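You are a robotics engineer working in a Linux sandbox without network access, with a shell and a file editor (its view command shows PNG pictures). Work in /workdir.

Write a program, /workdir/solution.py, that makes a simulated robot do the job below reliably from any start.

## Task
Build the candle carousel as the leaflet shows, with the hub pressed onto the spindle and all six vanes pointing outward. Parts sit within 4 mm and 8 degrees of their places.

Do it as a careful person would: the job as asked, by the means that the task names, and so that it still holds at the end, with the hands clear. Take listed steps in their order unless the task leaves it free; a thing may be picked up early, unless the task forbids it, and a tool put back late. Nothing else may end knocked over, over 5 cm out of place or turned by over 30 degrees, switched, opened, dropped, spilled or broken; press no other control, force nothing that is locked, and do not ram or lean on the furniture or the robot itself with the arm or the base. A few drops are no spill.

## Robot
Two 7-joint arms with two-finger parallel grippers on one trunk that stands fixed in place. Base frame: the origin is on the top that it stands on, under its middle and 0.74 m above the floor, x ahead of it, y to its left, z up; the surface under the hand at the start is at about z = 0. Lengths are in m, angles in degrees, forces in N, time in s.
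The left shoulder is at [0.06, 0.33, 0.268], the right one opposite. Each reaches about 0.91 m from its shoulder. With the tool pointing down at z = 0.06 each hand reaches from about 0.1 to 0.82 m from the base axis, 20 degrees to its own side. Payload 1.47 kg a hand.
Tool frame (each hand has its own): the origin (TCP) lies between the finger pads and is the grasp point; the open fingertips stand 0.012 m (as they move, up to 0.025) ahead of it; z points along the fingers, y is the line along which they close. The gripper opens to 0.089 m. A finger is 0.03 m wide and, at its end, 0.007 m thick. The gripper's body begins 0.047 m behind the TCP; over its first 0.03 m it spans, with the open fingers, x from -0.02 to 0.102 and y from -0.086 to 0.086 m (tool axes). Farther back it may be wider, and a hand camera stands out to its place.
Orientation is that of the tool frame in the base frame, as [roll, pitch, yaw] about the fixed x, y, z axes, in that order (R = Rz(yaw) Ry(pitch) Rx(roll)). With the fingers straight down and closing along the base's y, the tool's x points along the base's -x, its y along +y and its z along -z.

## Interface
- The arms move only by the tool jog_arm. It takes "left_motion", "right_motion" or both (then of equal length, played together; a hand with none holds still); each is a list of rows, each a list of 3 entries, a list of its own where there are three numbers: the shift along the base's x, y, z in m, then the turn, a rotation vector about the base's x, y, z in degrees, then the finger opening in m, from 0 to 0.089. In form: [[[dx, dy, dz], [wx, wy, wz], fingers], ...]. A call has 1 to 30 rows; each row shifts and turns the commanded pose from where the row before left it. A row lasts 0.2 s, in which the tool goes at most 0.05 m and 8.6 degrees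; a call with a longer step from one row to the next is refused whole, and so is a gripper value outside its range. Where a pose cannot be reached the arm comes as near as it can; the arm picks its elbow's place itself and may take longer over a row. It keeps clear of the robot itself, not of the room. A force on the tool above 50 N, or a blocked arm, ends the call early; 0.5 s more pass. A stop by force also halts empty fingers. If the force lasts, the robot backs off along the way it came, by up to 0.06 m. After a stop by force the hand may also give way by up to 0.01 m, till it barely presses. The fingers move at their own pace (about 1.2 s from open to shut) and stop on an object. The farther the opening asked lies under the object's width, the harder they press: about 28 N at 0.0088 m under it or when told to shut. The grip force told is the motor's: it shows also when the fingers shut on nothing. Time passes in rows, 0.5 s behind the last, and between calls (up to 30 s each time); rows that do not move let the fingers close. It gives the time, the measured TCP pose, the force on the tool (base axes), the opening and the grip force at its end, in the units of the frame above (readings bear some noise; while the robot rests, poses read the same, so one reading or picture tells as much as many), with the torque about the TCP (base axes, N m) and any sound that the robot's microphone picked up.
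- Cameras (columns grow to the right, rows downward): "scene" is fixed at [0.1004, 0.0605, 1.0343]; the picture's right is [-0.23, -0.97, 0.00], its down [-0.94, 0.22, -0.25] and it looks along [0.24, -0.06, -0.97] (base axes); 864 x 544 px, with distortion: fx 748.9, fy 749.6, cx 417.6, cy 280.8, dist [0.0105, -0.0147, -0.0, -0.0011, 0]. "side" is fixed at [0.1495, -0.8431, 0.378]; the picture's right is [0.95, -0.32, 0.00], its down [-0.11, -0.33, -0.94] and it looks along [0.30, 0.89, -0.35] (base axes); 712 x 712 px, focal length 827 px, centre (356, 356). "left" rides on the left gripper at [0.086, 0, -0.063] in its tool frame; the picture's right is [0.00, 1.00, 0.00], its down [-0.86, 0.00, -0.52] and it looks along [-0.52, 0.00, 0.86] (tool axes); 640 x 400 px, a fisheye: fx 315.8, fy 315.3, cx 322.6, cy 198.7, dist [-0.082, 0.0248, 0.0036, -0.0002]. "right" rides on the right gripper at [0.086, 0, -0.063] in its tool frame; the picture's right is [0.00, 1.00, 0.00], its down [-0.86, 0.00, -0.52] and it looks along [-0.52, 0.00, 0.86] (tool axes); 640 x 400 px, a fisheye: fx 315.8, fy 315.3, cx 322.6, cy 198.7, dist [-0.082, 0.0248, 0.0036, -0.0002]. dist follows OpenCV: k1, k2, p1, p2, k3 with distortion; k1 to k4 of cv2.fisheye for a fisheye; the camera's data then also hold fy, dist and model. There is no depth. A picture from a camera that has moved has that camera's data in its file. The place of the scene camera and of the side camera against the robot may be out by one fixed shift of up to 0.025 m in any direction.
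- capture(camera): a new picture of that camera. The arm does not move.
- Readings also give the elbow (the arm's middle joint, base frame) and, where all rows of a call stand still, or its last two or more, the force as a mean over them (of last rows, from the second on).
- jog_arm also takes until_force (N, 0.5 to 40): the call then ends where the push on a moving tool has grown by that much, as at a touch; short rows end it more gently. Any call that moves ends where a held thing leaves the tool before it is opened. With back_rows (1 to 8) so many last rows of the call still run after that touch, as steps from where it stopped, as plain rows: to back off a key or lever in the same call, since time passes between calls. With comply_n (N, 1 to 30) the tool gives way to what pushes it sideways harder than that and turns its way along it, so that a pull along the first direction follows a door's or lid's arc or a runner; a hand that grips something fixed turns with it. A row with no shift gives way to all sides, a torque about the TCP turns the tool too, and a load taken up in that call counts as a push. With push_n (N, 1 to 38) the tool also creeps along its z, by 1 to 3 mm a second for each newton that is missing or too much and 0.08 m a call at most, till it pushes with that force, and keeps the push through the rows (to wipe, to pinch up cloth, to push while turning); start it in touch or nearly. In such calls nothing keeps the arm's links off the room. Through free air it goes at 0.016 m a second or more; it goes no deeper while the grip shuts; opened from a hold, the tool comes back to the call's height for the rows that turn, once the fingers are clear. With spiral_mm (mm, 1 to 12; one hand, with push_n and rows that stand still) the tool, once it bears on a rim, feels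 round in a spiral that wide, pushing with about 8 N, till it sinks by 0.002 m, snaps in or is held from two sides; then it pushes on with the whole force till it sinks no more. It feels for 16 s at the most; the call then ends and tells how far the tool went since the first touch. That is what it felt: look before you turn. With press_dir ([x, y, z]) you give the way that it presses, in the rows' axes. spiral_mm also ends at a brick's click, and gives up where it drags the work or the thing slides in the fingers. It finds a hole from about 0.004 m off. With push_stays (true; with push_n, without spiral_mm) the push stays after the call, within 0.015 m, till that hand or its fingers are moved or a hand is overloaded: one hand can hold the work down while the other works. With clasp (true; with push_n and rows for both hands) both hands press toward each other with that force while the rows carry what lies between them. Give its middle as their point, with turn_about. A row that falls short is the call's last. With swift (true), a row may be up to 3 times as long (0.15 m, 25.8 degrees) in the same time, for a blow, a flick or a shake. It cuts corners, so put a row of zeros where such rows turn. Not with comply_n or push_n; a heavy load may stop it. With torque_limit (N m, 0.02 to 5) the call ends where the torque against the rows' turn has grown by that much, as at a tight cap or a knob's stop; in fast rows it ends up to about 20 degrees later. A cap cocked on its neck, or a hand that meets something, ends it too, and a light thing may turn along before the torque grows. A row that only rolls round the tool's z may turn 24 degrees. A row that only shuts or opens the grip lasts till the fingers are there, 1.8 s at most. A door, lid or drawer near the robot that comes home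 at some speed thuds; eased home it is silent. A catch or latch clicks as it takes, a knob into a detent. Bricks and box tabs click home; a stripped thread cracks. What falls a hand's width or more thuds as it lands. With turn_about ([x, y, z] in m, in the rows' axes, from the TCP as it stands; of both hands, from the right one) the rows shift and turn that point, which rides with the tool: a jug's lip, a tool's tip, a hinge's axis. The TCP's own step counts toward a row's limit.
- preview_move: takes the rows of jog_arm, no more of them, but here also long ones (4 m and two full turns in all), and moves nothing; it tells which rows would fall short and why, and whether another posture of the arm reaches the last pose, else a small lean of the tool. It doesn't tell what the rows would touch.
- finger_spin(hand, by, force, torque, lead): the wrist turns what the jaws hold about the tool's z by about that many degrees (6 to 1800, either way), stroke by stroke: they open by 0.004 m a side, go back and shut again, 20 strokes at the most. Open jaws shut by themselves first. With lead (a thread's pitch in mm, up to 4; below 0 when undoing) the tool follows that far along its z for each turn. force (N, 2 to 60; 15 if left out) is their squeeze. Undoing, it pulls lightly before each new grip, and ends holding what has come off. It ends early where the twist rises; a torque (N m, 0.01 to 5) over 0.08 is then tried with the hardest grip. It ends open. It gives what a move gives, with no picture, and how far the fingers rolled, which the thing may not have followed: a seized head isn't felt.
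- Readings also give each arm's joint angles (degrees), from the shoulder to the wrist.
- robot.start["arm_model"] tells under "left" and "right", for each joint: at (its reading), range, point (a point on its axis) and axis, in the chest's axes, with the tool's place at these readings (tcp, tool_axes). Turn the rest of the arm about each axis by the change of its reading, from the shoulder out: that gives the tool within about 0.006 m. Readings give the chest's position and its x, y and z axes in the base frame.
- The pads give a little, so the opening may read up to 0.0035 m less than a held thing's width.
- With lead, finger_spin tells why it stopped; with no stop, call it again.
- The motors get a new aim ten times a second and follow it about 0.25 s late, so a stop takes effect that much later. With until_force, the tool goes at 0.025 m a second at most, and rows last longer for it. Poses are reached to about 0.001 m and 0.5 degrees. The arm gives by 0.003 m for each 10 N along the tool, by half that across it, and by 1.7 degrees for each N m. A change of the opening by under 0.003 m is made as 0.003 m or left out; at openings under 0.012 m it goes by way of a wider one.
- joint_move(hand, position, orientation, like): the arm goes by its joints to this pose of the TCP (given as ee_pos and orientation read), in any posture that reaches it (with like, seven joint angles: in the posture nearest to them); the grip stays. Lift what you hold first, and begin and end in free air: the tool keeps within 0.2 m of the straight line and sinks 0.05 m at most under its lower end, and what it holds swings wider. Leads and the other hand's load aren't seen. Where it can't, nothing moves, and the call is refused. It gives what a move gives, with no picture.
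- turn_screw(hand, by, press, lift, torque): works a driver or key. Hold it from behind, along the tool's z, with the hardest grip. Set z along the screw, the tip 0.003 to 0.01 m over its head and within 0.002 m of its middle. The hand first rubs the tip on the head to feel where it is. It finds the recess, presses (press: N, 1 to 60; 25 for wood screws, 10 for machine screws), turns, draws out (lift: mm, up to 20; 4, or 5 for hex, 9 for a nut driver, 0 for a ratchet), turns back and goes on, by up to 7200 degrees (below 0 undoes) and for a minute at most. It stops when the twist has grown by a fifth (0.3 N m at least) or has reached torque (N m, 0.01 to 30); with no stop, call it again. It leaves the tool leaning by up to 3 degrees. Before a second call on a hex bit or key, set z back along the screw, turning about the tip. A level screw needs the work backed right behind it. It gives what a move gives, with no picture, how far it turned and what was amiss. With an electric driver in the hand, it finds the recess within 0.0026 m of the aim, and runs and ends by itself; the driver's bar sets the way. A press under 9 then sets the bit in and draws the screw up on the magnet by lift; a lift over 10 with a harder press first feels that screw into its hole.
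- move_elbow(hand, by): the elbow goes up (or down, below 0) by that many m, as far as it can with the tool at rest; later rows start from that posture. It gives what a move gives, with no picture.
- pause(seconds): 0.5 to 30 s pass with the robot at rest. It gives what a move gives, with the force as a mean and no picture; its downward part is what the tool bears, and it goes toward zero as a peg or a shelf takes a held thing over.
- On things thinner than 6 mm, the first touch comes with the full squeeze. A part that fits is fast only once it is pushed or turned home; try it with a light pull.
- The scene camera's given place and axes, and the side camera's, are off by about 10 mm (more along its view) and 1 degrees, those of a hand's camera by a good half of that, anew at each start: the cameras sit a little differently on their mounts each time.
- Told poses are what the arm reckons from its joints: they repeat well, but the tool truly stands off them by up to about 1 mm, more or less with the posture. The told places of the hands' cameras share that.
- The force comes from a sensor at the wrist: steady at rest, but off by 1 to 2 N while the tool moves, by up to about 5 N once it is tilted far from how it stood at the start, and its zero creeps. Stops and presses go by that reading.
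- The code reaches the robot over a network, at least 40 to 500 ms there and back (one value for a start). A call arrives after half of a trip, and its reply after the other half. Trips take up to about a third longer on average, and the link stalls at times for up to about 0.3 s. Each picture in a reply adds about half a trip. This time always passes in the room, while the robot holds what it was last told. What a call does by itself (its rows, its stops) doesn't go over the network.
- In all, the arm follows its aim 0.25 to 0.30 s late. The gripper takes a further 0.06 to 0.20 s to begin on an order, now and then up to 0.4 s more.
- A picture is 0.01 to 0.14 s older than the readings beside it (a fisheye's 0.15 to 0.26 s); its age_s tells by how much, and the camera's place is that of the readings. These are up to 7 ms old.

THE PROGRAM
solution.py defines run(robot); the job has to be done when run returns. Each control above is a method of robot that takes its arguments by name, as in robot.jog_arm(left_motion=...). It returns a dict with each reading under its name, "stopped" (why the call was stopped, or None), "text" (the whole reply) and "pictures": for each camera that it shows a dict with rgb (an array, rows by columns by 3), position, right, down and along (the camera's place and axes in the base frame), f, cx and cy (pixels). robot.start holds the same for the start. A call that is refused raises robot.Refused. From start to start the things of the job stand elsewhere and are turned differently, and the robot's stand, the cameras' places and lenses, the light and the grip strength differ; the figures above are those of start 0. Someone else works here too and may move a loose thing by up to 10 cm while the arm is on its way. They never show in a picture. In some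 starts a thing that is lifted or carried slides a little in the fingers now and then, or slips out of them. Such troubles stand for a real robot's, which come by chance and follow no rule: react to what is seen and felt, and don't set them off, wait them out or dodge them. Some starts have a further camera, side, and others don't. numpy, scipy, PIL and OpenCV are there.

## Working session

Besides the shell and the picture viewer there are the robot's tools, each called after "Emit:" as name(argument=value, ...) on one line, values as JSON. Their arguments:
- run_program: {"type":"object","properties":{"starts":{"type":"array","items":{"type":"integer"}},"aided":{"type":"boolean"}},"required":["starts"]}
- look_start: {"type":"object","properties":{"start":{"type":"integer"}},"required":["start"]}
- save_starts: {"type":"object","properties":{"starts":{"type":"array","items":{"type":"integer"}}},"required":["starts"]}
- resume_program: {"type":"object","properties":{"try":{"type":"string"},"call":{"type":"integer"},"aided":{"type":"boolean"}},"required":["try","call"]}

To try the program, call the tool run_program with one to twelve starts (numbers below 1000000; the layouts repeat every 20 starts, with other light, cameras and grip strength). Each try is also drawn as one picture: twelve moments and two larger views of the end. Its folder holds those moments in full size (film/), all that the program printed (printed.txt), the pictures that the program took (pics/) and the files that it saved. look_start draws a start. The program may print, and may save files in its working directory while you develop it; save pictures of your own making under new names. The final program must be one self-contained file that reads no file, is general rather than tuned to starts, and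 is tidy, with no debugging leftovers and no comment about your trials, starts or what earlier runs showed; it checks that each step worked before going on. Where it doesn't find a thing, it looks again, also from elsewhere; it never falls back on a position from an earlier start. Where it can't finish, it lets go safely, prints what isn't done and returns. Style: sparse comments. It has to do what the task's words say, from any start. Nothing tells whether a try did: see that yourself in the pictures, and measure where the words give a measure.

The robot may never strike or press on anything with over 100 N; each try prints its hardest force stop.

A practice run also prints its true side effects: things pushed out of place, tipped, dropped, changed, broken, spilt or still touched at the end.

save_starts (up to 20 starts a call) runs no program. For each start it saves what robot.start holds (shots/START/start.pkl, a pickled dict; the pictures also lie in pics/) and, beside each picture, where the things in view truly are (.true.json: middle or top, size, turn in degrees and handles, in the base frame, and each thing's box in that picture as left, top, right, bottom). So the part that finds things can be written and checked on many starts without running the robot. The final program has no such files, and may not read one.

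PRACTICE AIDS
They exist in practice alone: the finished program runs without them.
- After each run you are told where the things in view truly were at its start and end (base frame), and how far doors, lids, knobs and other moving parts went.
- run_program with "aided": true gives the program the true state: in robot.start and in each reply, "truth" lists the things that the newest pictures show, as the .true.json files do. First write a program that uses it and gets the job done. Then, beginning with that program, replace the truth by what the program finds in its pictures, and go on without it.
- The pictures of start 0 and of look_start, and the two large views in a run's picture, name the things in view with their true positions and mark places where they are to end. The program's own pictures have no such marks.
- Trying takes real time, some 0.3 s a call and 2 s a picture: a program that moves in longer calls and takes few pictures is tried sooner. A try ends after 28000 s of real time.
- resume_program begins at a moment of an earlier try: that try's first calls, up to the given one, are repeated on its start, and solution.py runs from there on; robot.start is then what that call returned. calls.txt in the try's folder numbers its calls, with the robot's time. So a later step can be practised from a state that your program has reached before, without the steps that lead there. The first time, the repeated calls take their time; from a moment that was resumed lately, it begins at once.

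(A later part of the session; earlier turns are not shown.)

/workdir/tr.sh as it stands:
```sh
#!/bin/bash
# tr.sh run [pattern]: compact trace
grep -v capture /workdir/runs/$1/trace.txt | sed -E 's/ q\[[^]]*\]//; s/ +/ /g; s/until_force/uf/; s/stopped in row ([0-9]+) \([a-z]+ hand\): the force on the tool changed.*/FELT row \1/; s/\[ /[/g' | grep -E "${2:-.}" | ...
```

Emit:
run_program(starts=[164,165,166,167,168,169,170,171], aided=true)

```text
start 164: the program ran to its end; ended at 1053 s after 676 calls; force stops 0; side effects: none; picture: runs/027_start164/film.png
truly, at the start (base frame, m): carousel base middle [0.38, -0.021, 0.02], turned -99.0 degrees; pillar middle [0.44, 0.385, 0.094], turned -90.0 degrees; pillar middle [0.44, 0.335, 0.094], turned -90.0 degrees; beeswax taper middle [0.44, 0.28, 0.044], turned -90.0 degrees; beeswax taper middle [0.44, 0.238, 0.044], turned -90.0 degrees; beeswax taper middle [0.44, 0.196, 0.044], turned -90.0 degrees; beeswax taper middle [0.44, 0.154, 0.044], turned -90.0 degrees; tree spindle middle [0.295, 0.35, 0.114], turned -90.0 degrees; top bridge middle [0.296, 0.223, 0.006], turned -2.0 degrees; vane middle [0.273, -0.206, 0.026], turned -90.0 degrees; vane middle [0.335, -0.206, 0.026], turned -90.0 degrees; vane middle [0.397, -0.206, 0.026], turned -90.0 degrees; vane middle [0.273, -0.348, 0.026], turned -90.0 degrees; vane middle [0.335, -0.348, 0.026], turned -90.0 degrees; vane middle [0.397, -0.348, 0.026], turned -90.0 degrees; vane hub middle [0.17, 0.127, 0.021], turned -59.0 degrees
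truly, at the end (base frame, m): carousel base middle [0.38, -0.021, 0.02], turned -99.0 degrees; pillar middle [0.39, 0.04, 0.096], turned -144.0 degrees; pillar middle [0.371, -0.082, 0.096], turned -144.0 degrees; beeswax taper middle [0.447, 0.027, 0.062], turned -24.0 degrees; beeswax taper middle [0.332, 0.045, 0.062], turned 167.0 degrees; beeswax taper middle [0.429, -0.088, 0.062], turned -39.0 degrees; beeswax taper middle [0.314, -0.069, 0.062], turned 141.0 degrees; tree spindle middle [0.381, -0.021, 0.116], turned -144.0 degrees; top bridge middle [0.381, -0.021, 0.172], turned 81.0 degrees; vane middle [0.363, -0.083, 0.225], turned -107.0 degrees; vane middle [0.445, -0.006, 0.224], turned 13.0 degrees; vane middle [0.318, -0.035, 0.225], turned -167.0 degrees; vane middle [0.4, 0.042, 0.224], turned 73.0 degrees; vane middle [0.426, -0.068, 0.224], turned -47.0 degrees; vane middle [0.337, 0.027, 0.225], turned 133.0 degrees; vane hub middle [0.381, -0.021, 0.223], turned 13.0 degrees
Setback: DEV DROP bridge
Setback: DEV DROP hub
Setback: no hand could bring the hub to its place as it lay
The carousel is built.
calls 676 pics 152 wall 1110 cpu 109

start 165: the program ran to its end; ended at 1686 s after 883 calls; force stops 0; side effects: none; picture: runs/027_start165/film.png
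truly, at the start (base frame, m): carousel base middle [0.334, 0.005, 0.02], turned -90.0 degrees; pillar middle [0.44, 0.385, 0.094], turned -90.0 degrees; pillar middle [0.44, 0.335, 0.094], turned -90.0 degrees; beeswax taper middle [0.44, 0.28, 0.044], turned -90.0 degrees; beeswax taper middle [0.44, 0.238, 0.044], turned -90.0 degrees; beeswax taper middle [0.44, 0.196, 0.044], turned -90.0 degrees; beeswax taper middle [0.44, 0.154, 0.044], turned -90.0 degrees; tree spindle middle [0.295, 0.35, 0.114], turned -90.0 degrees; top bridge middle [0.318, 0.227, 0.006], turned -9.0 degrees; vane middle [0.273, -0.206, 0.026], turned -90.0 degrees; vane middle [0.335, -0.206, 0.026], turned -90.0 degrees; vane middle [0.397, -0.206, 0.026], turned -90.0 degrees; vane middle [0.273, -0.348, 0.026], turned -90.0 degrees; vane middle [0.335, -0.348, 0.026], turned -90.0 degrees; vane middle [0.397, -0.348, 0.026], turned -90.0 degrees; vane hub middle [0.274, 0.161, 0.021], turned -90.0 degrees
truly, at the end (base frame, m): carousel base middle [0.334, 0.005, 0.02], turned -90.0 degrees; pillar middle [0.334, -0.057, 0.096], turned -148.0 degrees; pillar middle [0.334, 0.067, 0.096], turned -135.0 degrees; beeswax taper middle [0.393, -0.053, 0.062], turned -150.0 degrees; beeswax taper middle [0.276, 0.062, 0.062], turned -179.0 degrees; beeswax taper middle [0.277, -0.053, 0.062], turned 151.0 degrees; beeswax taper middle [0.392, 0.063, 0.062], turned -29.0 degrees; tree spindle middle [0.334, 0.005, 0.116], turned -146.0 degrees; top bridge middle [0.334, 0.005, 0.172], turned -90.0 degrees; vane middle [0.395, 0.027, 0.225], turned 21.0 degrees; vane middle [0.274, -0.019, 0.225], turned -159.0 degrees; vane middle [0.385, -0.036, 0.224], turned -39.0 degrees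; vane middle [0.345, 0.068, 0.225], turned 81.0 degrees; vane middle [0.284, 0.045, 0.225], turned 141.0 degrees; vane middle [0.324, -0.06, 0.224], turned -99.0 degrees; vane hub middle [0.334, 0.004, 0.223], turned -99.0 degrees
Setback: DEV DROP bridge
Setback: no hand could bring the bridge to its place as it lay
Setback: DEV DROP hub
Setback: no hand could bring the hub to its place as it lay
Setback: no hand could bring the hub to its place as it lay
Setback: the hub is not where it was
The carousel is built.
calls 883 pics 205 wall 1540 cpu 179

start 166: the program ran to its end; ended at 1310 s after 651 calls; force stops 0; side effects: none; picture: runs/027_start166/film.png
truly, at the start (base frame, m): carousel base middle [0.317, -0.017, 0.02], turned -99.0 degrees; pillar middle [0.44, 0.385, 0.094], turned -90.0 degrees; pillar middle [0.44, 0.335, 0.094], turned -90.0 degrees; beeswax taper middle [0.44, 0.28, 0.044], turned -90.0 degrees; beeswax taper middle [0.44, 0.238, 0.044], turned -90.0 degrees; beeswax taper middle [0.44, 0.196, 0.044], turned -90.0 degrees; beeswax taper middle [0.44, 0.154, 0.044], turned -90.0 degrees; tree spindle middle [0.295, 0.35, 0.114], turned -90.0 degrees; top bridge middle [0.235, 0.201, 0.006], turned -31.0 degrees; vane middle [0.273, -0.206, 0.026], turned -90.0 degrees; vane middle [0.335, -0.206, 0.026], turned -90.0 degrees; vane middle [0.397, -0.206, 0.026], turned -90.0 degrees; vane middle [0.273, -0.348, 0.026], turned -90.0 degrees; vane middle [0.335, -0.348, 0.026], turned -90.0 degrees; vane middle [0.397, -0.348, 0.026], turned -90.0 degrees; vane hub middle [0.131, 0.059, 0.021], turned -91.0 degrees
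truly, at the end (base frame, m): carousel base middle [0.317, -0.017, 0.02], turned -99.0 degrees; pillar middle [0.327, 0.044, 0.096], turned -147.0 degrees; pillar middle [0.307, -0.078, 0.096], turned -141.0 degrees; beeswax taper middle [0.365, -0.083, 0.062], turned -160.0 degrees; beeswax taper middle [0.288, 0.096, 0.007], turned -61.0 degrees; beeswax taper middle [0.25, -0.064, 0.062], turned 142.0 degrees; beeswax taper middle [0.384, 0.031, 0.062], turned -39.0 degrees; tree spindle middle [0.317, -0.017, 0.116], turned -143.0 degrees; top bridge middle [0.317, -0.017, 0.172], turned 81.0 degrees; vane middle [0.273, -0.206, 0.026], turned -90.0 degrees; vane middle [0.335, -0.206, 0.026], turned -90.0 degrees; vane middle [0.397, -0.206, 0.026], turned -90.0 degrees; vane middle [0.273, -0.348, 0.026], turned -90.0 degrees; vane middle [0.335, -0.348, 0.026], turned -90.0 degrees; vane middle [0.397, -0.348, 0.026], turned -90.0 degrees; vane hub middle [0.131, 0.059, 0.021], turned -91.0 degrees
Setback: DEV DROP bridge
Setback: stopped in row 15 (left hand): the held thing left the tool; the commanded pose is now the measured one
Setback: no hand could bring the taper to its place as it lay
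Setback: no hand could bring the taper to its place as it lay
Setback: no hand could bring the taper to its place as it lay
Setback: no hand could bring the taper to its place as it lay
Setback: no hand could bring the taper to its place as it lay
Setback: no hand could bring the taper to its place as it lay
Setback: no hand could bring the taper to its place as it lay
Setback: no hand could bring the taper to its place as it lay
RuntimeError: dev stop
calls 651 pics 169 wall 1277 cpu 218

start 167: the program ran to its end; ended at 1082 s after 634 calls; force stops 0; side effects: none; picture: runs/027_start167/film.png
truly, at the start (base frame, m): carousel base middle [0.375, -0.009, 0.02], turned -97.0 degrees; pillar middle [0.44, 0.385, 0.094], turned -90.0 degrees; pillar middle [0.44, 0.335, 0.094], turned -90.0 degrees; beeswax taper middle [0.44, 0.28, 0.044], turned -90.0 degrees; beeswax taper middle [0.44, 0.238, 0.044], turned -90.0 degrees; beeswax taper middle [0.44, 0.196, 0.044], turned -90.0 degrees; beeswax taper middle [0.44, 0.154, 0.044], turned -90.0 degrees; tree spindle middle [0.295, 0.35, 0.114], turned -90.0 degrees; top bridge middle [0.321, 0.258, 0.006], turned 1.0 degrees; vane middle [0.273, -0.206, 0.026], turned -90.0 degrees; vane middle [0.335, -0.206, 0.026], turned -90.0 degrees; vane middle [0.397, -0.206, 0.026], turned -90.0 degrees; vane middle [0.273, -0.348, 0.026], turned -90.0 degrees; vane middle [0.335, -0.348, 0.026], turned -90.0 degrees; vane middle [0.397, -0.348, 0.026], turned -90.0 degrees; vane hub middle [0.168, 0.132, 0.021], turned -97.0 degrees
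truly, at the end (base frame, m): carousel base middle [0.375, -0.009, 0.02], turned -97.0 degrees; pillar middle [0.383, 0.052, 0.096], turned -142.0 degrees; pillar middle [0.368, -0.071, 0.096], turned -142.0 degrees; beeswax taper middle [0.44, 0.28, 0.044], turned -90.0 degrees; beeswax taper middle [0.44, 0.238, 0.044], turned -90.0 degrees; beeswax taper middle [0.44, 0.196, 0.044], turned -90.0 degrees; beeswax taper middle [0.44, 0.154, 0.044], turned -90.0 degrees; tree spindle middle [0.375, -0.009, 0.116], turned -142.0 degrees; top bridge middle [0.361, 0.167, 0.017], turned 7.0 degrees; vane middle [0.273, -0.206, 0.026], turned -90.0 degrees; vane middle [0.335, -0.206, 0.026], turned -90.0 degrees; vane middle [0.397, -0.206, 0.026], turned -90.0 degrees; vane middle [0.273, -0.348, 0.026], turned -90.0 degrees; vane middle [0.335, -0.348, 0.026], turned -90.0 degrees; vane middle [0.397, -0.348, 0.026], turned -90.0 degrees; vane hub middle [0.168, 0.132, 0.021], turned -97.0 degrees
Setback: DEV DROP bridge
Setback: the bridge is not where it was
Setback: the bridge is not where it was
Setback: the bridge is not where it was
Setback: the bridge is not where it was
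Setback: the bridge is not where it was
Setback: the bridge is not where it was
Setback: the bridge is not where it was
Setback: the bridge is not where it was
Setback: the bridge is not where it was
RuntimeError: dev stop
calls 634 pics 171 wall 951 cpu 84

start 168: the program ran to its end; ended at 786 s after 497 calls; force stops 0; side effects: none; picture: runs/027_start168/film.png
truly, at the start (base frame, m): carousel base middle [0.351, -0.008, 0.02], turned -82.0 degrees; pillar middle [0.44, 0.385, 0.094], turned -90.0 degrees; pillar middle [0.44, 0.335, 0.094], turned -90.0 degrees; beeswax taper middle [0.44, 0.28, 0.044], turned -90.0 degrees; beeswax taper middle [0.44, 0.238, 0.044], turned -90.0 degrees; beeswax taper middle [0.44, 0.196, 0.044], turned -90.0 degrees; beeswax taper middle [0.44, 0.154, 0.044], turned -90.0 degrees; tree spindle middle [0.295, 0.35, 0.114], turned -90.0 degrees; top bridge middle [0.324, 0.256, 0.006], turned 17.0 degrees; vane middle [0.273, -0.206, 0.026], turned -90.0 degrees; vane middle [0.335, -0.206, 0.026], turned -90.0 degrees; vane middle [0.397, -0.206, 0.026], turned -90.0 degrees; vane middle [0.273, -0.348, 0.026], turned -90.0 degrees; vane middle [0.335, -0.348, 0.026], turned -90.0 degrees; vane middle [0.397, -0.348, 0.026], turned -90.0 degrees; vane hub middle [0.258, 0.153, 0.021], turned -86.0 degrees
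truly, at the end (base frame, m): carousel base middle [0.351, -0.008, 0.02], turned -82.0 degrees; pillar middle [0.342, 0.053, 0.096], turned -142.0 degrees; pillar middle [0.36, -0.069, 0.096], turned -141.0 degrees; beeswax taper middle [0.302, -0.074, 0.062], turned 174.0 degrees; beeswax taper middle [0.417, -0.058, 0.062], turned -52.0 degrees; beeswax taper middle [0.285, 0.041, 0.062], turned 158.0 degrees; beeswax taper middle [0.4, 0.057, 0.062], turned -22.0 degrees; tree spindle middle [0.351, -0.008, 0.116], turned -142.0 degrees; top bridge middle [0.351, -0.008, 0.172], turned -81.0 degrees; vane middle [0.273, -0.206, 0.026], turned -90.0 degrees; vane middle [0.335, -0.206, 0.026], turned -90.0 degrees; vane middle [0.397, -0.206, 0.026], turned -90.0 degrees; vane middle [0.273, -0.348, 0.026], turned -90.0 degrees; vane middle [0.335, -0.348, 0.026], turned -90.0 degrees; vane middle [0.397, -0.348, 0.026], turned -90.0 degrees; vane hub middle [0.156, 0.12, 0.021], turned 1.0 degrees
Setback: DEV DROP bridge
Setback: DEV DROP hub
Setback: no hand could bring the hub to its place as it lay
Setback: the right arm cannot rise
Setback: the right arm cannot rise
Setback: the right arm cannot rise
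Setback: the right arm cannot rise
Setback: the right arm cannot rise
Setback: the right arm cannot rise
Setback: the right arm cannot rise
RuntimeError: dev stop
calls 497 pics 102 wall 888 cpu 102

start 169: the program ran to its end; ended at 911 s after 577 calls; force stops 0; side effects: none; picture: runs/027_start169/film.png
truly, at the start (base frame, m): carousel base middle [0.308, -0.015, 0.02], turned -95.0 degrees; pillar middle [0.44, 0.385, 0.094], turned -90.0 degrees; pillar middle [0.44, 0.335, 0.094], turned -90.0 degrees; beeswax taper middle [0.44, 0.28, 0.044], turned -90.0 degrees; beeswax taper middle [0.44, 0.238, 0.044], turned -90.0 degrees; beeswax taper middle [0.44, 0.196, 0.044], turned -90.0 degrees; beeswax taper middle [0.44, 0.154, 0.044], turned -90.0 degrees; tree spindle middle [0.295, 0.35, 0.114], turned -90.0 degrees; top bridge middle [0.313, 0.229, 0.006], turned -11.0 degrees; vane middle [0.273, -0.206, 0.026], turned -90.0 degrees; vane middle [0.335, -0.206, 0.026], turned -90.0 degrees; vane middle [0.397, -0.206, 0.026], turned -90.0 degrees; vane middle [0.273, -0.348, 0.026], turned -90.0 degrees; vane middle [0.335, -0.348, 0.026], turned -90.0 degrees; vane middle [0.397, -0.348, 0.026], turned -90.0 degrees; vane hub middle [0.215, 0.143, 0.021], turned -87.0 degrees
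truly, at the end (base frame, m): carousel base middle [0.308, -0.015, 0.02], turned -95.0 degrees; pillar middle [0.302, -0.077, 0.096], turned -159.0 degrees; pillar middle [0.313, 0.047, 0.096], turned -140.0 degrees; beeswax taper middle [0.245, -0.068, 0.062], turned 161.0 degrees; beeswax taper middle [0.254, 0.048, 0.062], turned 169.0 degrees; beeswax taper middle [0.361, -0.077, 0.062], turned -35.0 degrees; beeswax taper middle [0.37, 0.038, 0.062], turned -27.0 degrees; tree spindle middle [0.308, -0.015, 0.116], turned -154.0 degrees; top bridge middle [0.308, -0.015, 0.172], turned 85.0 degrees; vane middle [0.318, 0.049, 0.225], turned 82.0 degrees; vane middle [0.248, -0.04, 0.225], turned -158.0 degrees; vane middle [0.36, -0.055, 0.224], turned -38.0 degrees; vane middle [0.369, 0.009, 0.225], turned 22.0 degrees; vane middle [0.3, -0.08, 0.225], turned -98.0 degrees; vane middle [0.257, 0.024, 0.225], turned 142.0 degrees; vane hub middle [0.309, -0.015, 0.223], turned -158.0 degrees
Setback: DEV DROP bridge
Setback: DEV DROP hub
The carousel is built.
calls 577 pics 130 wall 952 cpu 69

start 170: the program ran to its end; ended at 1269 s after 821 calls; force stops 0; side effects: none; picture: runs/027_start170/film.png
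truly, at the start (base frame, m): carousel base middle [0.308, -0.025, 0.02], turned -94.0 degrees; pillar middle [0.44, 0.385, 0.094], turned -90.0 degrees; pillar middle [0.44, 0.335, 0.094], turned -90.0 degrees; beeswax taper middle [0.44, 0.28, 0.044], turned -90.0 degrees; beeswax taper middle [0.44, 0.238, 0.044], turned -90.0 degrees; beeswax taper middle [0.44, 0.196, 0.044], turned -90.0 degrees; beeswax taper middle [0.44, 0.154, 0.044], turned -90.0 degrees; tree spindle middle [0.295, 0.35, 0.114], turned -90.0 degrees; top bridge middle [0.255, 0.249, 0.006], turned -2.0 degrees; vane middle [0.273, -0.206, 0.026], turned -90.0 degrees; vane middle [0.335, -0.206, 0.026], turned -90.0 degrees; vane middle [0.397, -0.206, 0.026], turned -90.0 degrees; vane middle [0.273, -0.348, 0.026], turned -90.0 degrees; vane middle [0.335, -0.348, 0.026], turned -90.0 degrees; vane middle [0.397, -0.348, 0.026], turned -90.0 degrees; vane hub middle [0.18, 0.148, 0.021], turned -69.0 degrees
truly, at the end (base frame, m): carousel base middle [0.308, -0.025, 0.02], turned -94.0 degrees; pillar middle [0.304, -0.087, 0.096], turned -154.0 degrees; pillar middle [0.313, 0.037, 0.096], turned -139.0 degrees; beeswax taper middle [0.37, 0.029, 0.062], turned -156.0 degrees; beeswax taper middle [0.247, -0.079, 0.062], turned -169.0 degrees; beeswax taper middle [0.254, 0.036, 0.062], turned 176.0 degrees; beeswax taper middle [0.362, -0.087, 0.062], turned -169.0 degrees; tree spindle middle [0.309, -0.026, 0.116], turned -153.0 degrees; top bridge middle [0.309, -0.026, 0.172], turned -94.0 degrees; vane middle [0.319, 0.038, 0.225], turned 82.0 degrees; vane middle [0.249, -0.05, 0.225], turned -158.0 degrees; vane middle [0.361, -0.066, 0.224], turned -38.0 degrees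; vane middle [0.37, -0.002, 0.224], turned 22.0 degrees; vane middle [0.3, -0.09, 0.224], turned -98.0 degrees; vane middle [0.259, 0.014, 0.225], turned 142.0 degrees; vane hub middle [0.309, -0.026, 0.223], turned -98.0 degrees
Setback: DEV DROP bridge
Setback: the bridge is not where it was
Setback: a bridge is not in sight
Setback: the bridge is not where it was
Setback: the fingers missed the bridge
Setback: DEV DROP hub
The carousel is built.
calls 821 pics 198 wall 1292 cpu 159

start 171: the program ran to its end; ended at 1198 s after 737 calls; force stops 0; side effects: none; picture: runs/027_start171/film.png
truly, at the start (base frame, m): carousel base middle [0.298, -0.017, 0.02], turned -89.0 degrees; pillar middle [0.44, 0.385, 0.094], turned -90.0 degrees; pillar middle [0.44, 0.335, 0.094], turned -90.0 degrees; beeswax taper middle [0.44, 0.28, 0.044], turned -90.0 degrees; beeswax taper middle [0.44, 0.238, 0.044], turned -90.0 degrees; beeswax taper middle [0.44, 0.196, 0.044], turned -90.0 degrees; beeswax taper middle [0.44, 0.154, 0.044], turned -90.0 degrees; tree spindle middle [0.295, 0.35, 0.114], turned -90.0 degrees; top bridge middle [0.282, 0.245, 0.006], turned 2.0 degrees; vane middle [0.273, -0.206, 0.026], turned -90.0 degrees; vane middle [0.335, -0.206, 0.026], turned -90.0 degrees; vane middle [0.397, -0.206, 0.026], turned -90.0 degrees; vane middle [0.273, -0.348, 0.026], turned -90.0 degrees; vane middle [0.335, -0.348, 0.026], turned -90.0 degrees; vane middle [0.397, -0.348, 0.026], turned -90.0 degrees; vane hub middle [0.14, 0.038, 0.021], turned -95.0 degrees
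truly, at the end (base frame, m): carousel base middle [0.303, -0.016, 0.02], turned -88.0 degrees; pillar middle [0.391, 0.004, 0.03], turned 79.0 degrees; pillar middle [0.284, -0.084, 0.101], turned -150.0 degrees; beeswax taper middle [0.44, 0.28, 0.044], turned -90.0 degrees; beeswax taper middle [0.44, 0.238, 0.044], turned -90.0 degrees; beeswax taper middle [0.44, 0.196, 0.044], turned -90.0 degrees; beeswax taper middle [0.44, 0.154, 0.044], turned -90.0 degrees; tree spindle middle [0.301, -0.019, 0.116], turned -155.0 degrees; top bridge middle [0.289, 0.221, 0.006], turned 17.0 degrees; vane middle [0.273, -0.206, 0.026], turned -90.0 degrees; vane middle [0.335, -0.206, 0.026], turned -90.0 degrees; vane middle [0.397, -0.206, 0.026], turned -90.0 degrees; vane middle [0.273, -0.348, 0.026], turned -90.0 degrees; vane middle [0.335, -0.348, 0.026], turned -90.0 degrees; vane middle [0.397, -0.348, 0.026], turned -90.0 degrees; vane hub middle [0.14, 0.038, 0.021], turned -95.0 degrees
Setback: DEV DROP bridge
Setback: a pillar is not in sight
Setback: a pillar is not in sight
Setback: a pillar is not in sight
Setback: a pillar is not in sight
Setback: a pillar is not in sight
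Setback: a pillar is not in sight
Setback: a pillar is not in sight
Setback: a pillar is not in sight
Setback: a pillar is not in sight
RuntimeError: dev stop
calls 737 pics 211 wall 1205 cpu 232
```

```bash
cd /workdir; cat ov.py | head -30; ls runs/027_start166 runs/027_start166/pics | head -20; python3 - <<'EOF'
import cv2,glob,numpy as np
ims=[]
for s in (166,167,168,171):
    f=sorted(glob.glob(f'/workdir/runs/027_start{s}/pics/*scene.png'))[-1]
    im=cv2.imread(f)[120:500,130:600]
    ims.append(cv2.resize(im,None,fx=1.35,fy=1.35,interpolation=cv2.INTER_CUBIC))
cv2.imwrite('/workdir/v/s.png',np.vstack([np.hstack(ims[:2]),np.hstack(ims[2:])]))
EOF
```

```text
import sys,glob,cv2,numpy as np
from PIL import Image
run=sys.argv[1]; H=int(sys.argv[2]); fs=[f for p in sys.argv[3:] for f in sorted(glob.glob(f'/workdir/runs/{run}/fits/{p}*.jpg' if run!='.' else f'/workdir/dev/fits/{p}*.jpg'))]
rows=[[]]; w=0
for f in fs:
    im=cv2.imread(f); k=H/im.shape[0]; k=min(k,1500/im.shape[1]); im=cv2.resize(im,None,fx=k,fy=k,interpolation=cv2.INTER_AREA); im=np.pad(im,((0,max(0,H-im.shape[0])),(0,3),(0,0)))[:H]
    cv2.putText(im,f.split('/')[-1][:-4],(3,14),0,0.5,(255,255,255),1)
    if w+im.shape[1]>1510 and rows[-1]: rows.append([]); w=0
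    rows[-1].append(im); w+=im.shape[1]
rows=[np.hstack(r) for r in rows]; W=max(r.shape[1] for r in rows)
cv2.imwrite('/workdir/v/s.png',np.vstack([np.pad(r,((0,3),(0,W-r.shape[1]),(0,0))) for r in rows]))
runs/027_start166:
calls.txt
film
film.png
fits
log.pkl
pics
printed.txt
solution.py
state_116.pkl
state_180.pkl
state_210.pkl
state_231.pkl
state_260.pkl
state_282.pkl
state_349.pkl
state_391.pkl
state_433.pkl
state_476.pkl
state_48.pkl
```

View /workdir/v/s.png

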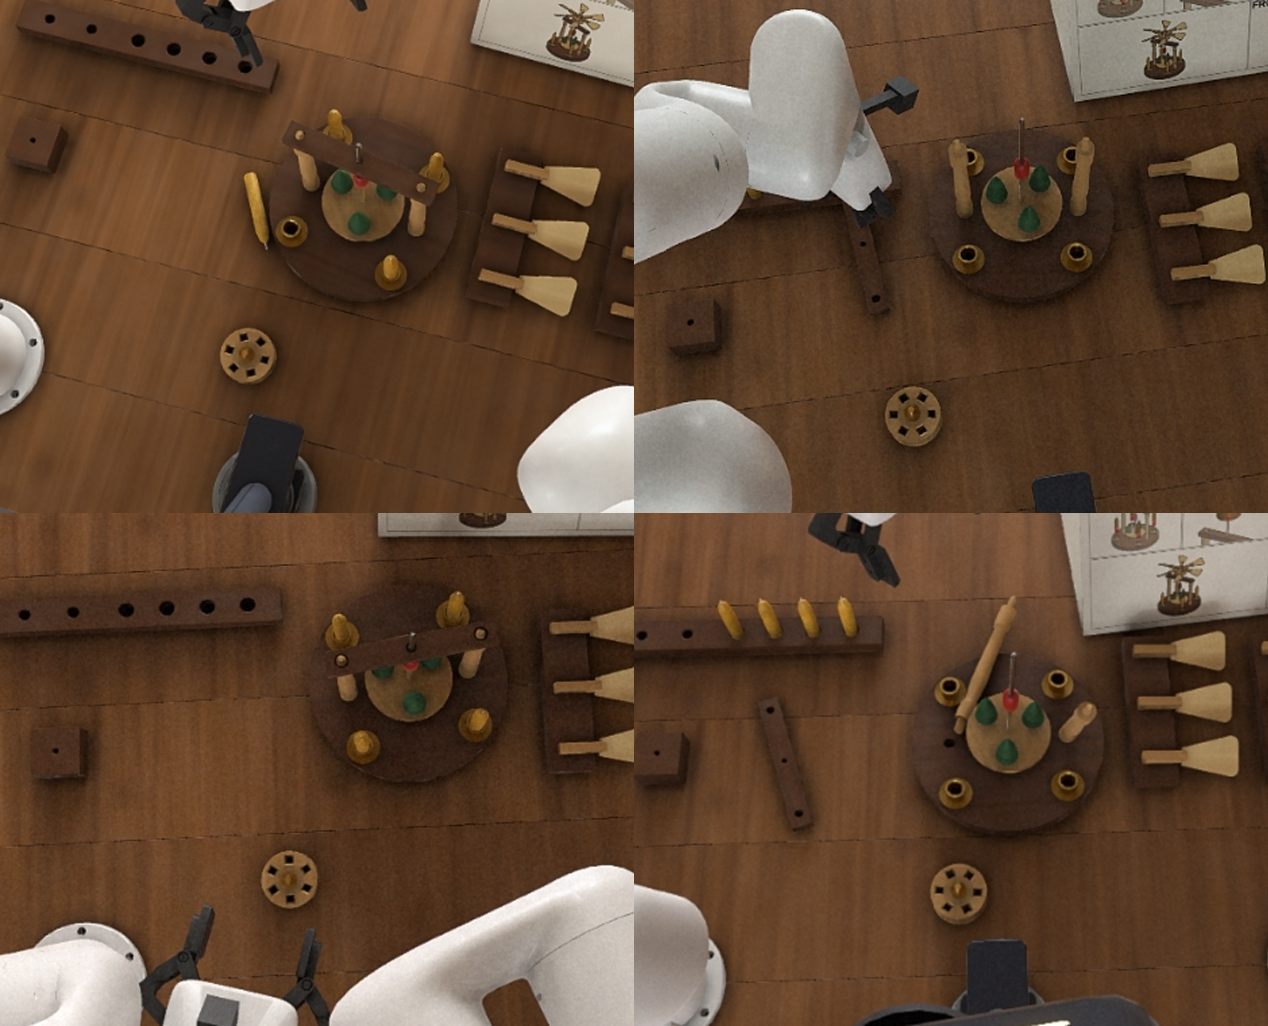

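```bash
cd /workdir; f() { W=260 ./tr.sh $1 "$2" | sed -E 's/x \[[^]]*\] ?//; s/\(1 is at the shoulder\)//; s/F\[[^]]*\]//' | cut -c1-${3:-160}; }; echo 167; f 027_start167 'Setback|found bridge|^ bridge|trace|tracked' | tail -n +4 | head -8; echo 170; f 027_start170 'Setback|found bridge|^ bridge|trace|tracked' | tail -n +4 | head -22; echo 171; f 027_start171 'Setback|seated (pillar|spindle)|trace|tracked' | awk '/DEV DROP/{c=1} c' | head -14; echo 168; f 027_start168 'Setback|lay out|jog r|preview' 230 | grep -B12 -m1 'cannot rise' | grep -v preview
```

```text
167
Setback: DEV DROP bridge
 found bridge 1.23 0.62 [360.99 166.91 0.62] yaw 7.4 lean [0.01 -0.04] TRUE[-0. -0.1 -10.4] yaw 7.0 tilt 8
 bridge: score 0.32 n 29 [360.43 168.44 0.05] yaw 8.4 lean [-0. 0.01] TRUE[-0.6 1.4 -11. ] yaw 7.0 tilt 8
Setback: the bridge is not where it was
 found bridge 1.24 0.65 [361.2 167.11 0.92] yaw 7.5 lean [-0. 0.03] TRUE[0.2 0.1 -10.1] yaw 7.0 tilt 8
 bridge: score 0.35 n 34 [361.6 164.98 0.12] yaw 6.5 lean [-0.02 0.01] TRUE[0.6 -2. -10.9] yaw 7.0 tilt 8
Setback: the bridge is not where it was
 found bridge 1.22 0.64 [361.12 167.06 0.52] yaw 7.5 lean [0.02 -0.06] TRUE[0.1 0.1 -10.5] yaw 7.0 tilt 8
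170
Setback: DEV DROP bridge
 trace bridge: score 0.68 n 281 [259.84 178.7 9.07] yaw -1.8 lean [-49.9 1.55] TRUE[1. -0.7 0.9] yaw -2.0 tilt 127
 tracked bridge: score 0.69 n 216 [259.59 178.64 9.63] yaw -1.8 lean [-53.16 1.58] TRUE[0.7 -0.6 1.2] yaw -2.0 tilt 127
 bridge: score 0.38 n 33 [260.45 178.87 9.89] yaw -2.0 lean [-50.66 1.52] TRUE[1.6 -0.5 1.7] yaw -2.0 tilt 127
Setback: the bridge is not where it was
 trace bridge: score 0.45 n 185 [259.48 184.21 3.9 ] yaw 178.4 lean [-4.06 0.22] TRUE[0.5 0.6 -2.1] yaw -2.0 tilt 127
Setback: a bridge is not in sight
 trace bridge: score 0.71 n 296 [259.8 178.99 8.59] yaw -1.8 lean [-46.97 1.3 ] TRUE[0.9 -0.6 0.7] yaw -2.0 tilt 127
 tracked bridge: score 0.65 n 202 [259.48 178.67 10.37] yaw -1.6 lean [-53.43 1.53] TRUE[0.6 -0.5 1.9] yaw -2.0 tilt 127
 bridge: score 0.43 n 36 [260.34 178.84 10.25] yaw -2.0 lean [-52. 1.42] TRUE[1.5 -0.4 1.9] yaw -2.0 tilt 127
Setback: the bridge is not where it was
 trace bridge: score 0.72 n 298 [259.4 178.59 9.1 ] yaw -1.8 lean [-51.55 1.39] TRUE[0.5 -0.7 0.8] yaw -2.0 tilt 127
 tracked bridge: score 0.64 n 200 [259.41 178.87 9.95] yaw -1.5 lean [-54.37 1.4 ] TRUE[0.5 -0.3 1.4] yaw -2.0 tilt 127
 bridge: score 0.47 n 30 [260.09 178.46 10.67] yaw -1.7 lean [-51.09 2.3 ] TRUE[1.3 -0.9 2.4] yaw -2.0 tilt 127
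 bridge: score 0.57 n 77 [260.1 179.09 8.25] yaw -1.9 lean [-51.7 2.2] TRUE[1.3 -0.2 -0. ] yaw -2.0 tilt 127
Setback: the fingers missed the bridge
 bridge: score 0.15 n 60 [262.01 178.47 9.51] yaw -2.3 lean [-53.87 1.44] TRUE[4.1 9.3 7. ] yaw -5.0 tilt 180
 found bridge 1.74 0.88 [258.85 173.78 -1.01] yaw 175.4 lean [0.01 -0.02] TRUE[0.9 -0.2 -1. ] yaw -5.0 tilt 180
 bridge: score 0.80 n 77 [258.97 174.04 -0.71] yaw 175.5 lean [0. -0.25] TRUE[0.9 0. -0.7] yaw -5.0 tilt 180
 bridge: score 0.70 n 136 [258.88 173.58 -0.96] yaw 175.5 lean [-0.01 0.04] TRUE[0.9 -0.4 -1. ] yaw -5.0 tilt 180
Setback: DEV DROP hub
171
Setback: DEV DROP bridge
 seated pillar: score 0.10 n 34 [299.63 45.71 6.66] yaw -57.4 lean [-0.61 0.88] [-0.08 -0.23 0.38 -0.53 0.82 -0. ] TRUE[-90. 42.7 65.1] yaw 79.0 tilt 92
 seated pillar: score 0.17 n 57 [305.22 -77.8 7.01] yaw -57.5 lean [-0.18 -1.54] [0.2 0.15 0.56 -0.1 -1.6 0.01] TRUE[18.8 6.5 -5.5] yaw -150.0 tilt 15
 seated spindle: score 0.68 n 299 [302.37 -16. 7.18] yaw -57.6 lean [1.62 -0.92] [0.01 0.01 1.82 1.7 -0.98 -0.01] TRUE[-0.4 -0.1 1.1] yaw -155.0 tilt 2
 trace pillar: score 0.80 n 273 [306.85 36.78 32.56] yaw 64.2 lean [-32.36 -82.29] TRUE[-1.8 0.4 0.1] yaw 79.0 tilt 92
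 tracked pillar: score 0.88 n 236 [307.73 36.65 32.22] yaw 64.8 lean [-32.01 -82.52] TRUE[-0.8 0.7 -0.1] yaw 79.0 tilt 92
 trace pillar: score 0.43 n 111 [464.2 -366.88 3.11] yaw 10.0 lean [-88.69 -12.12] TRUE[192.2 -370.6 -98.6] yaw -150.0 tilt 15
Setback: a pillar is not in sight
 seated pillar: score 0.07 n 25 [299.67 45.71 6.58] yaw -87.5 lean [-0.6 0.66] [-0.07 -0.09 0.44 -0.57 0.6 -0. ] TRUE[-90.3 42.6 65.1] yaw 79.0 tilt 92
 seated pillar: score 0.09 n 31 [305.02 -77.78 6.63] yaw -87.5 lean [-0.5 -0.94] [-0.17 0.29 0.42 -0.46 -1. 0.01] TRUE[19.6 7. -5.9] yaw -150.0 tilt 15
 seated spindle: score 0.70 n 307 [302.44 -16.28 6.53] yaw -57.5 lean [1.73 -1.02] [-0.03 -0.14 1.36 1.77 -1.08 -0.02] TRUE[-0.5 -0.6 0.5] yaw -155.0 tilt 2
 trace pillar: score 0.34 n 71 [251.49 -88.14 31.06] yaw -35.2 lean [-66.28 60.05] TRUE[-80.1 -26.6 1.9] yaw 79.0 tilt 92
Setback: a pillar is not in sight
 seated pillar: score 0.10 n 33 [299.35 45.65 6.17] yaw -87.4 lean [-0.62 0.72] [-0.06 -0.08 0.06 -0.56 0.67 -0. ] TRUE[-90.5 42.6 64.7] yaw 79.0 tilt 92
168
 #423 t753 jog r 6r p[110.5 132.4 41. ] o[179.7 -73.7 -14.9]  gap 79.5/0 e0.40 
Setback: no hand could bring the hub to its place as it lay
 #424 t755 jog r 17r p[110.6 132.1 188.6] o[179.7 -73.7 -14.9]  gap 79.5/0 e0.48 right hand out of reach, approached as far as the arm can: row 8 (row 8: the arm would meet the other arm; short by 0.013 m and 0.0 degrees)
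 #433 t758 jog r 15r p[110.5 132.2 188.3] o[179.7 -73.7 -14.9]  gap 79.5/0 e0.48 right hand out of reach, approached as far as the arm can: row 1 (row 1: the arm would meet the other arm; short by 0.019 m and 0.0 degrees)
Setback: the right arm cannot rise
```

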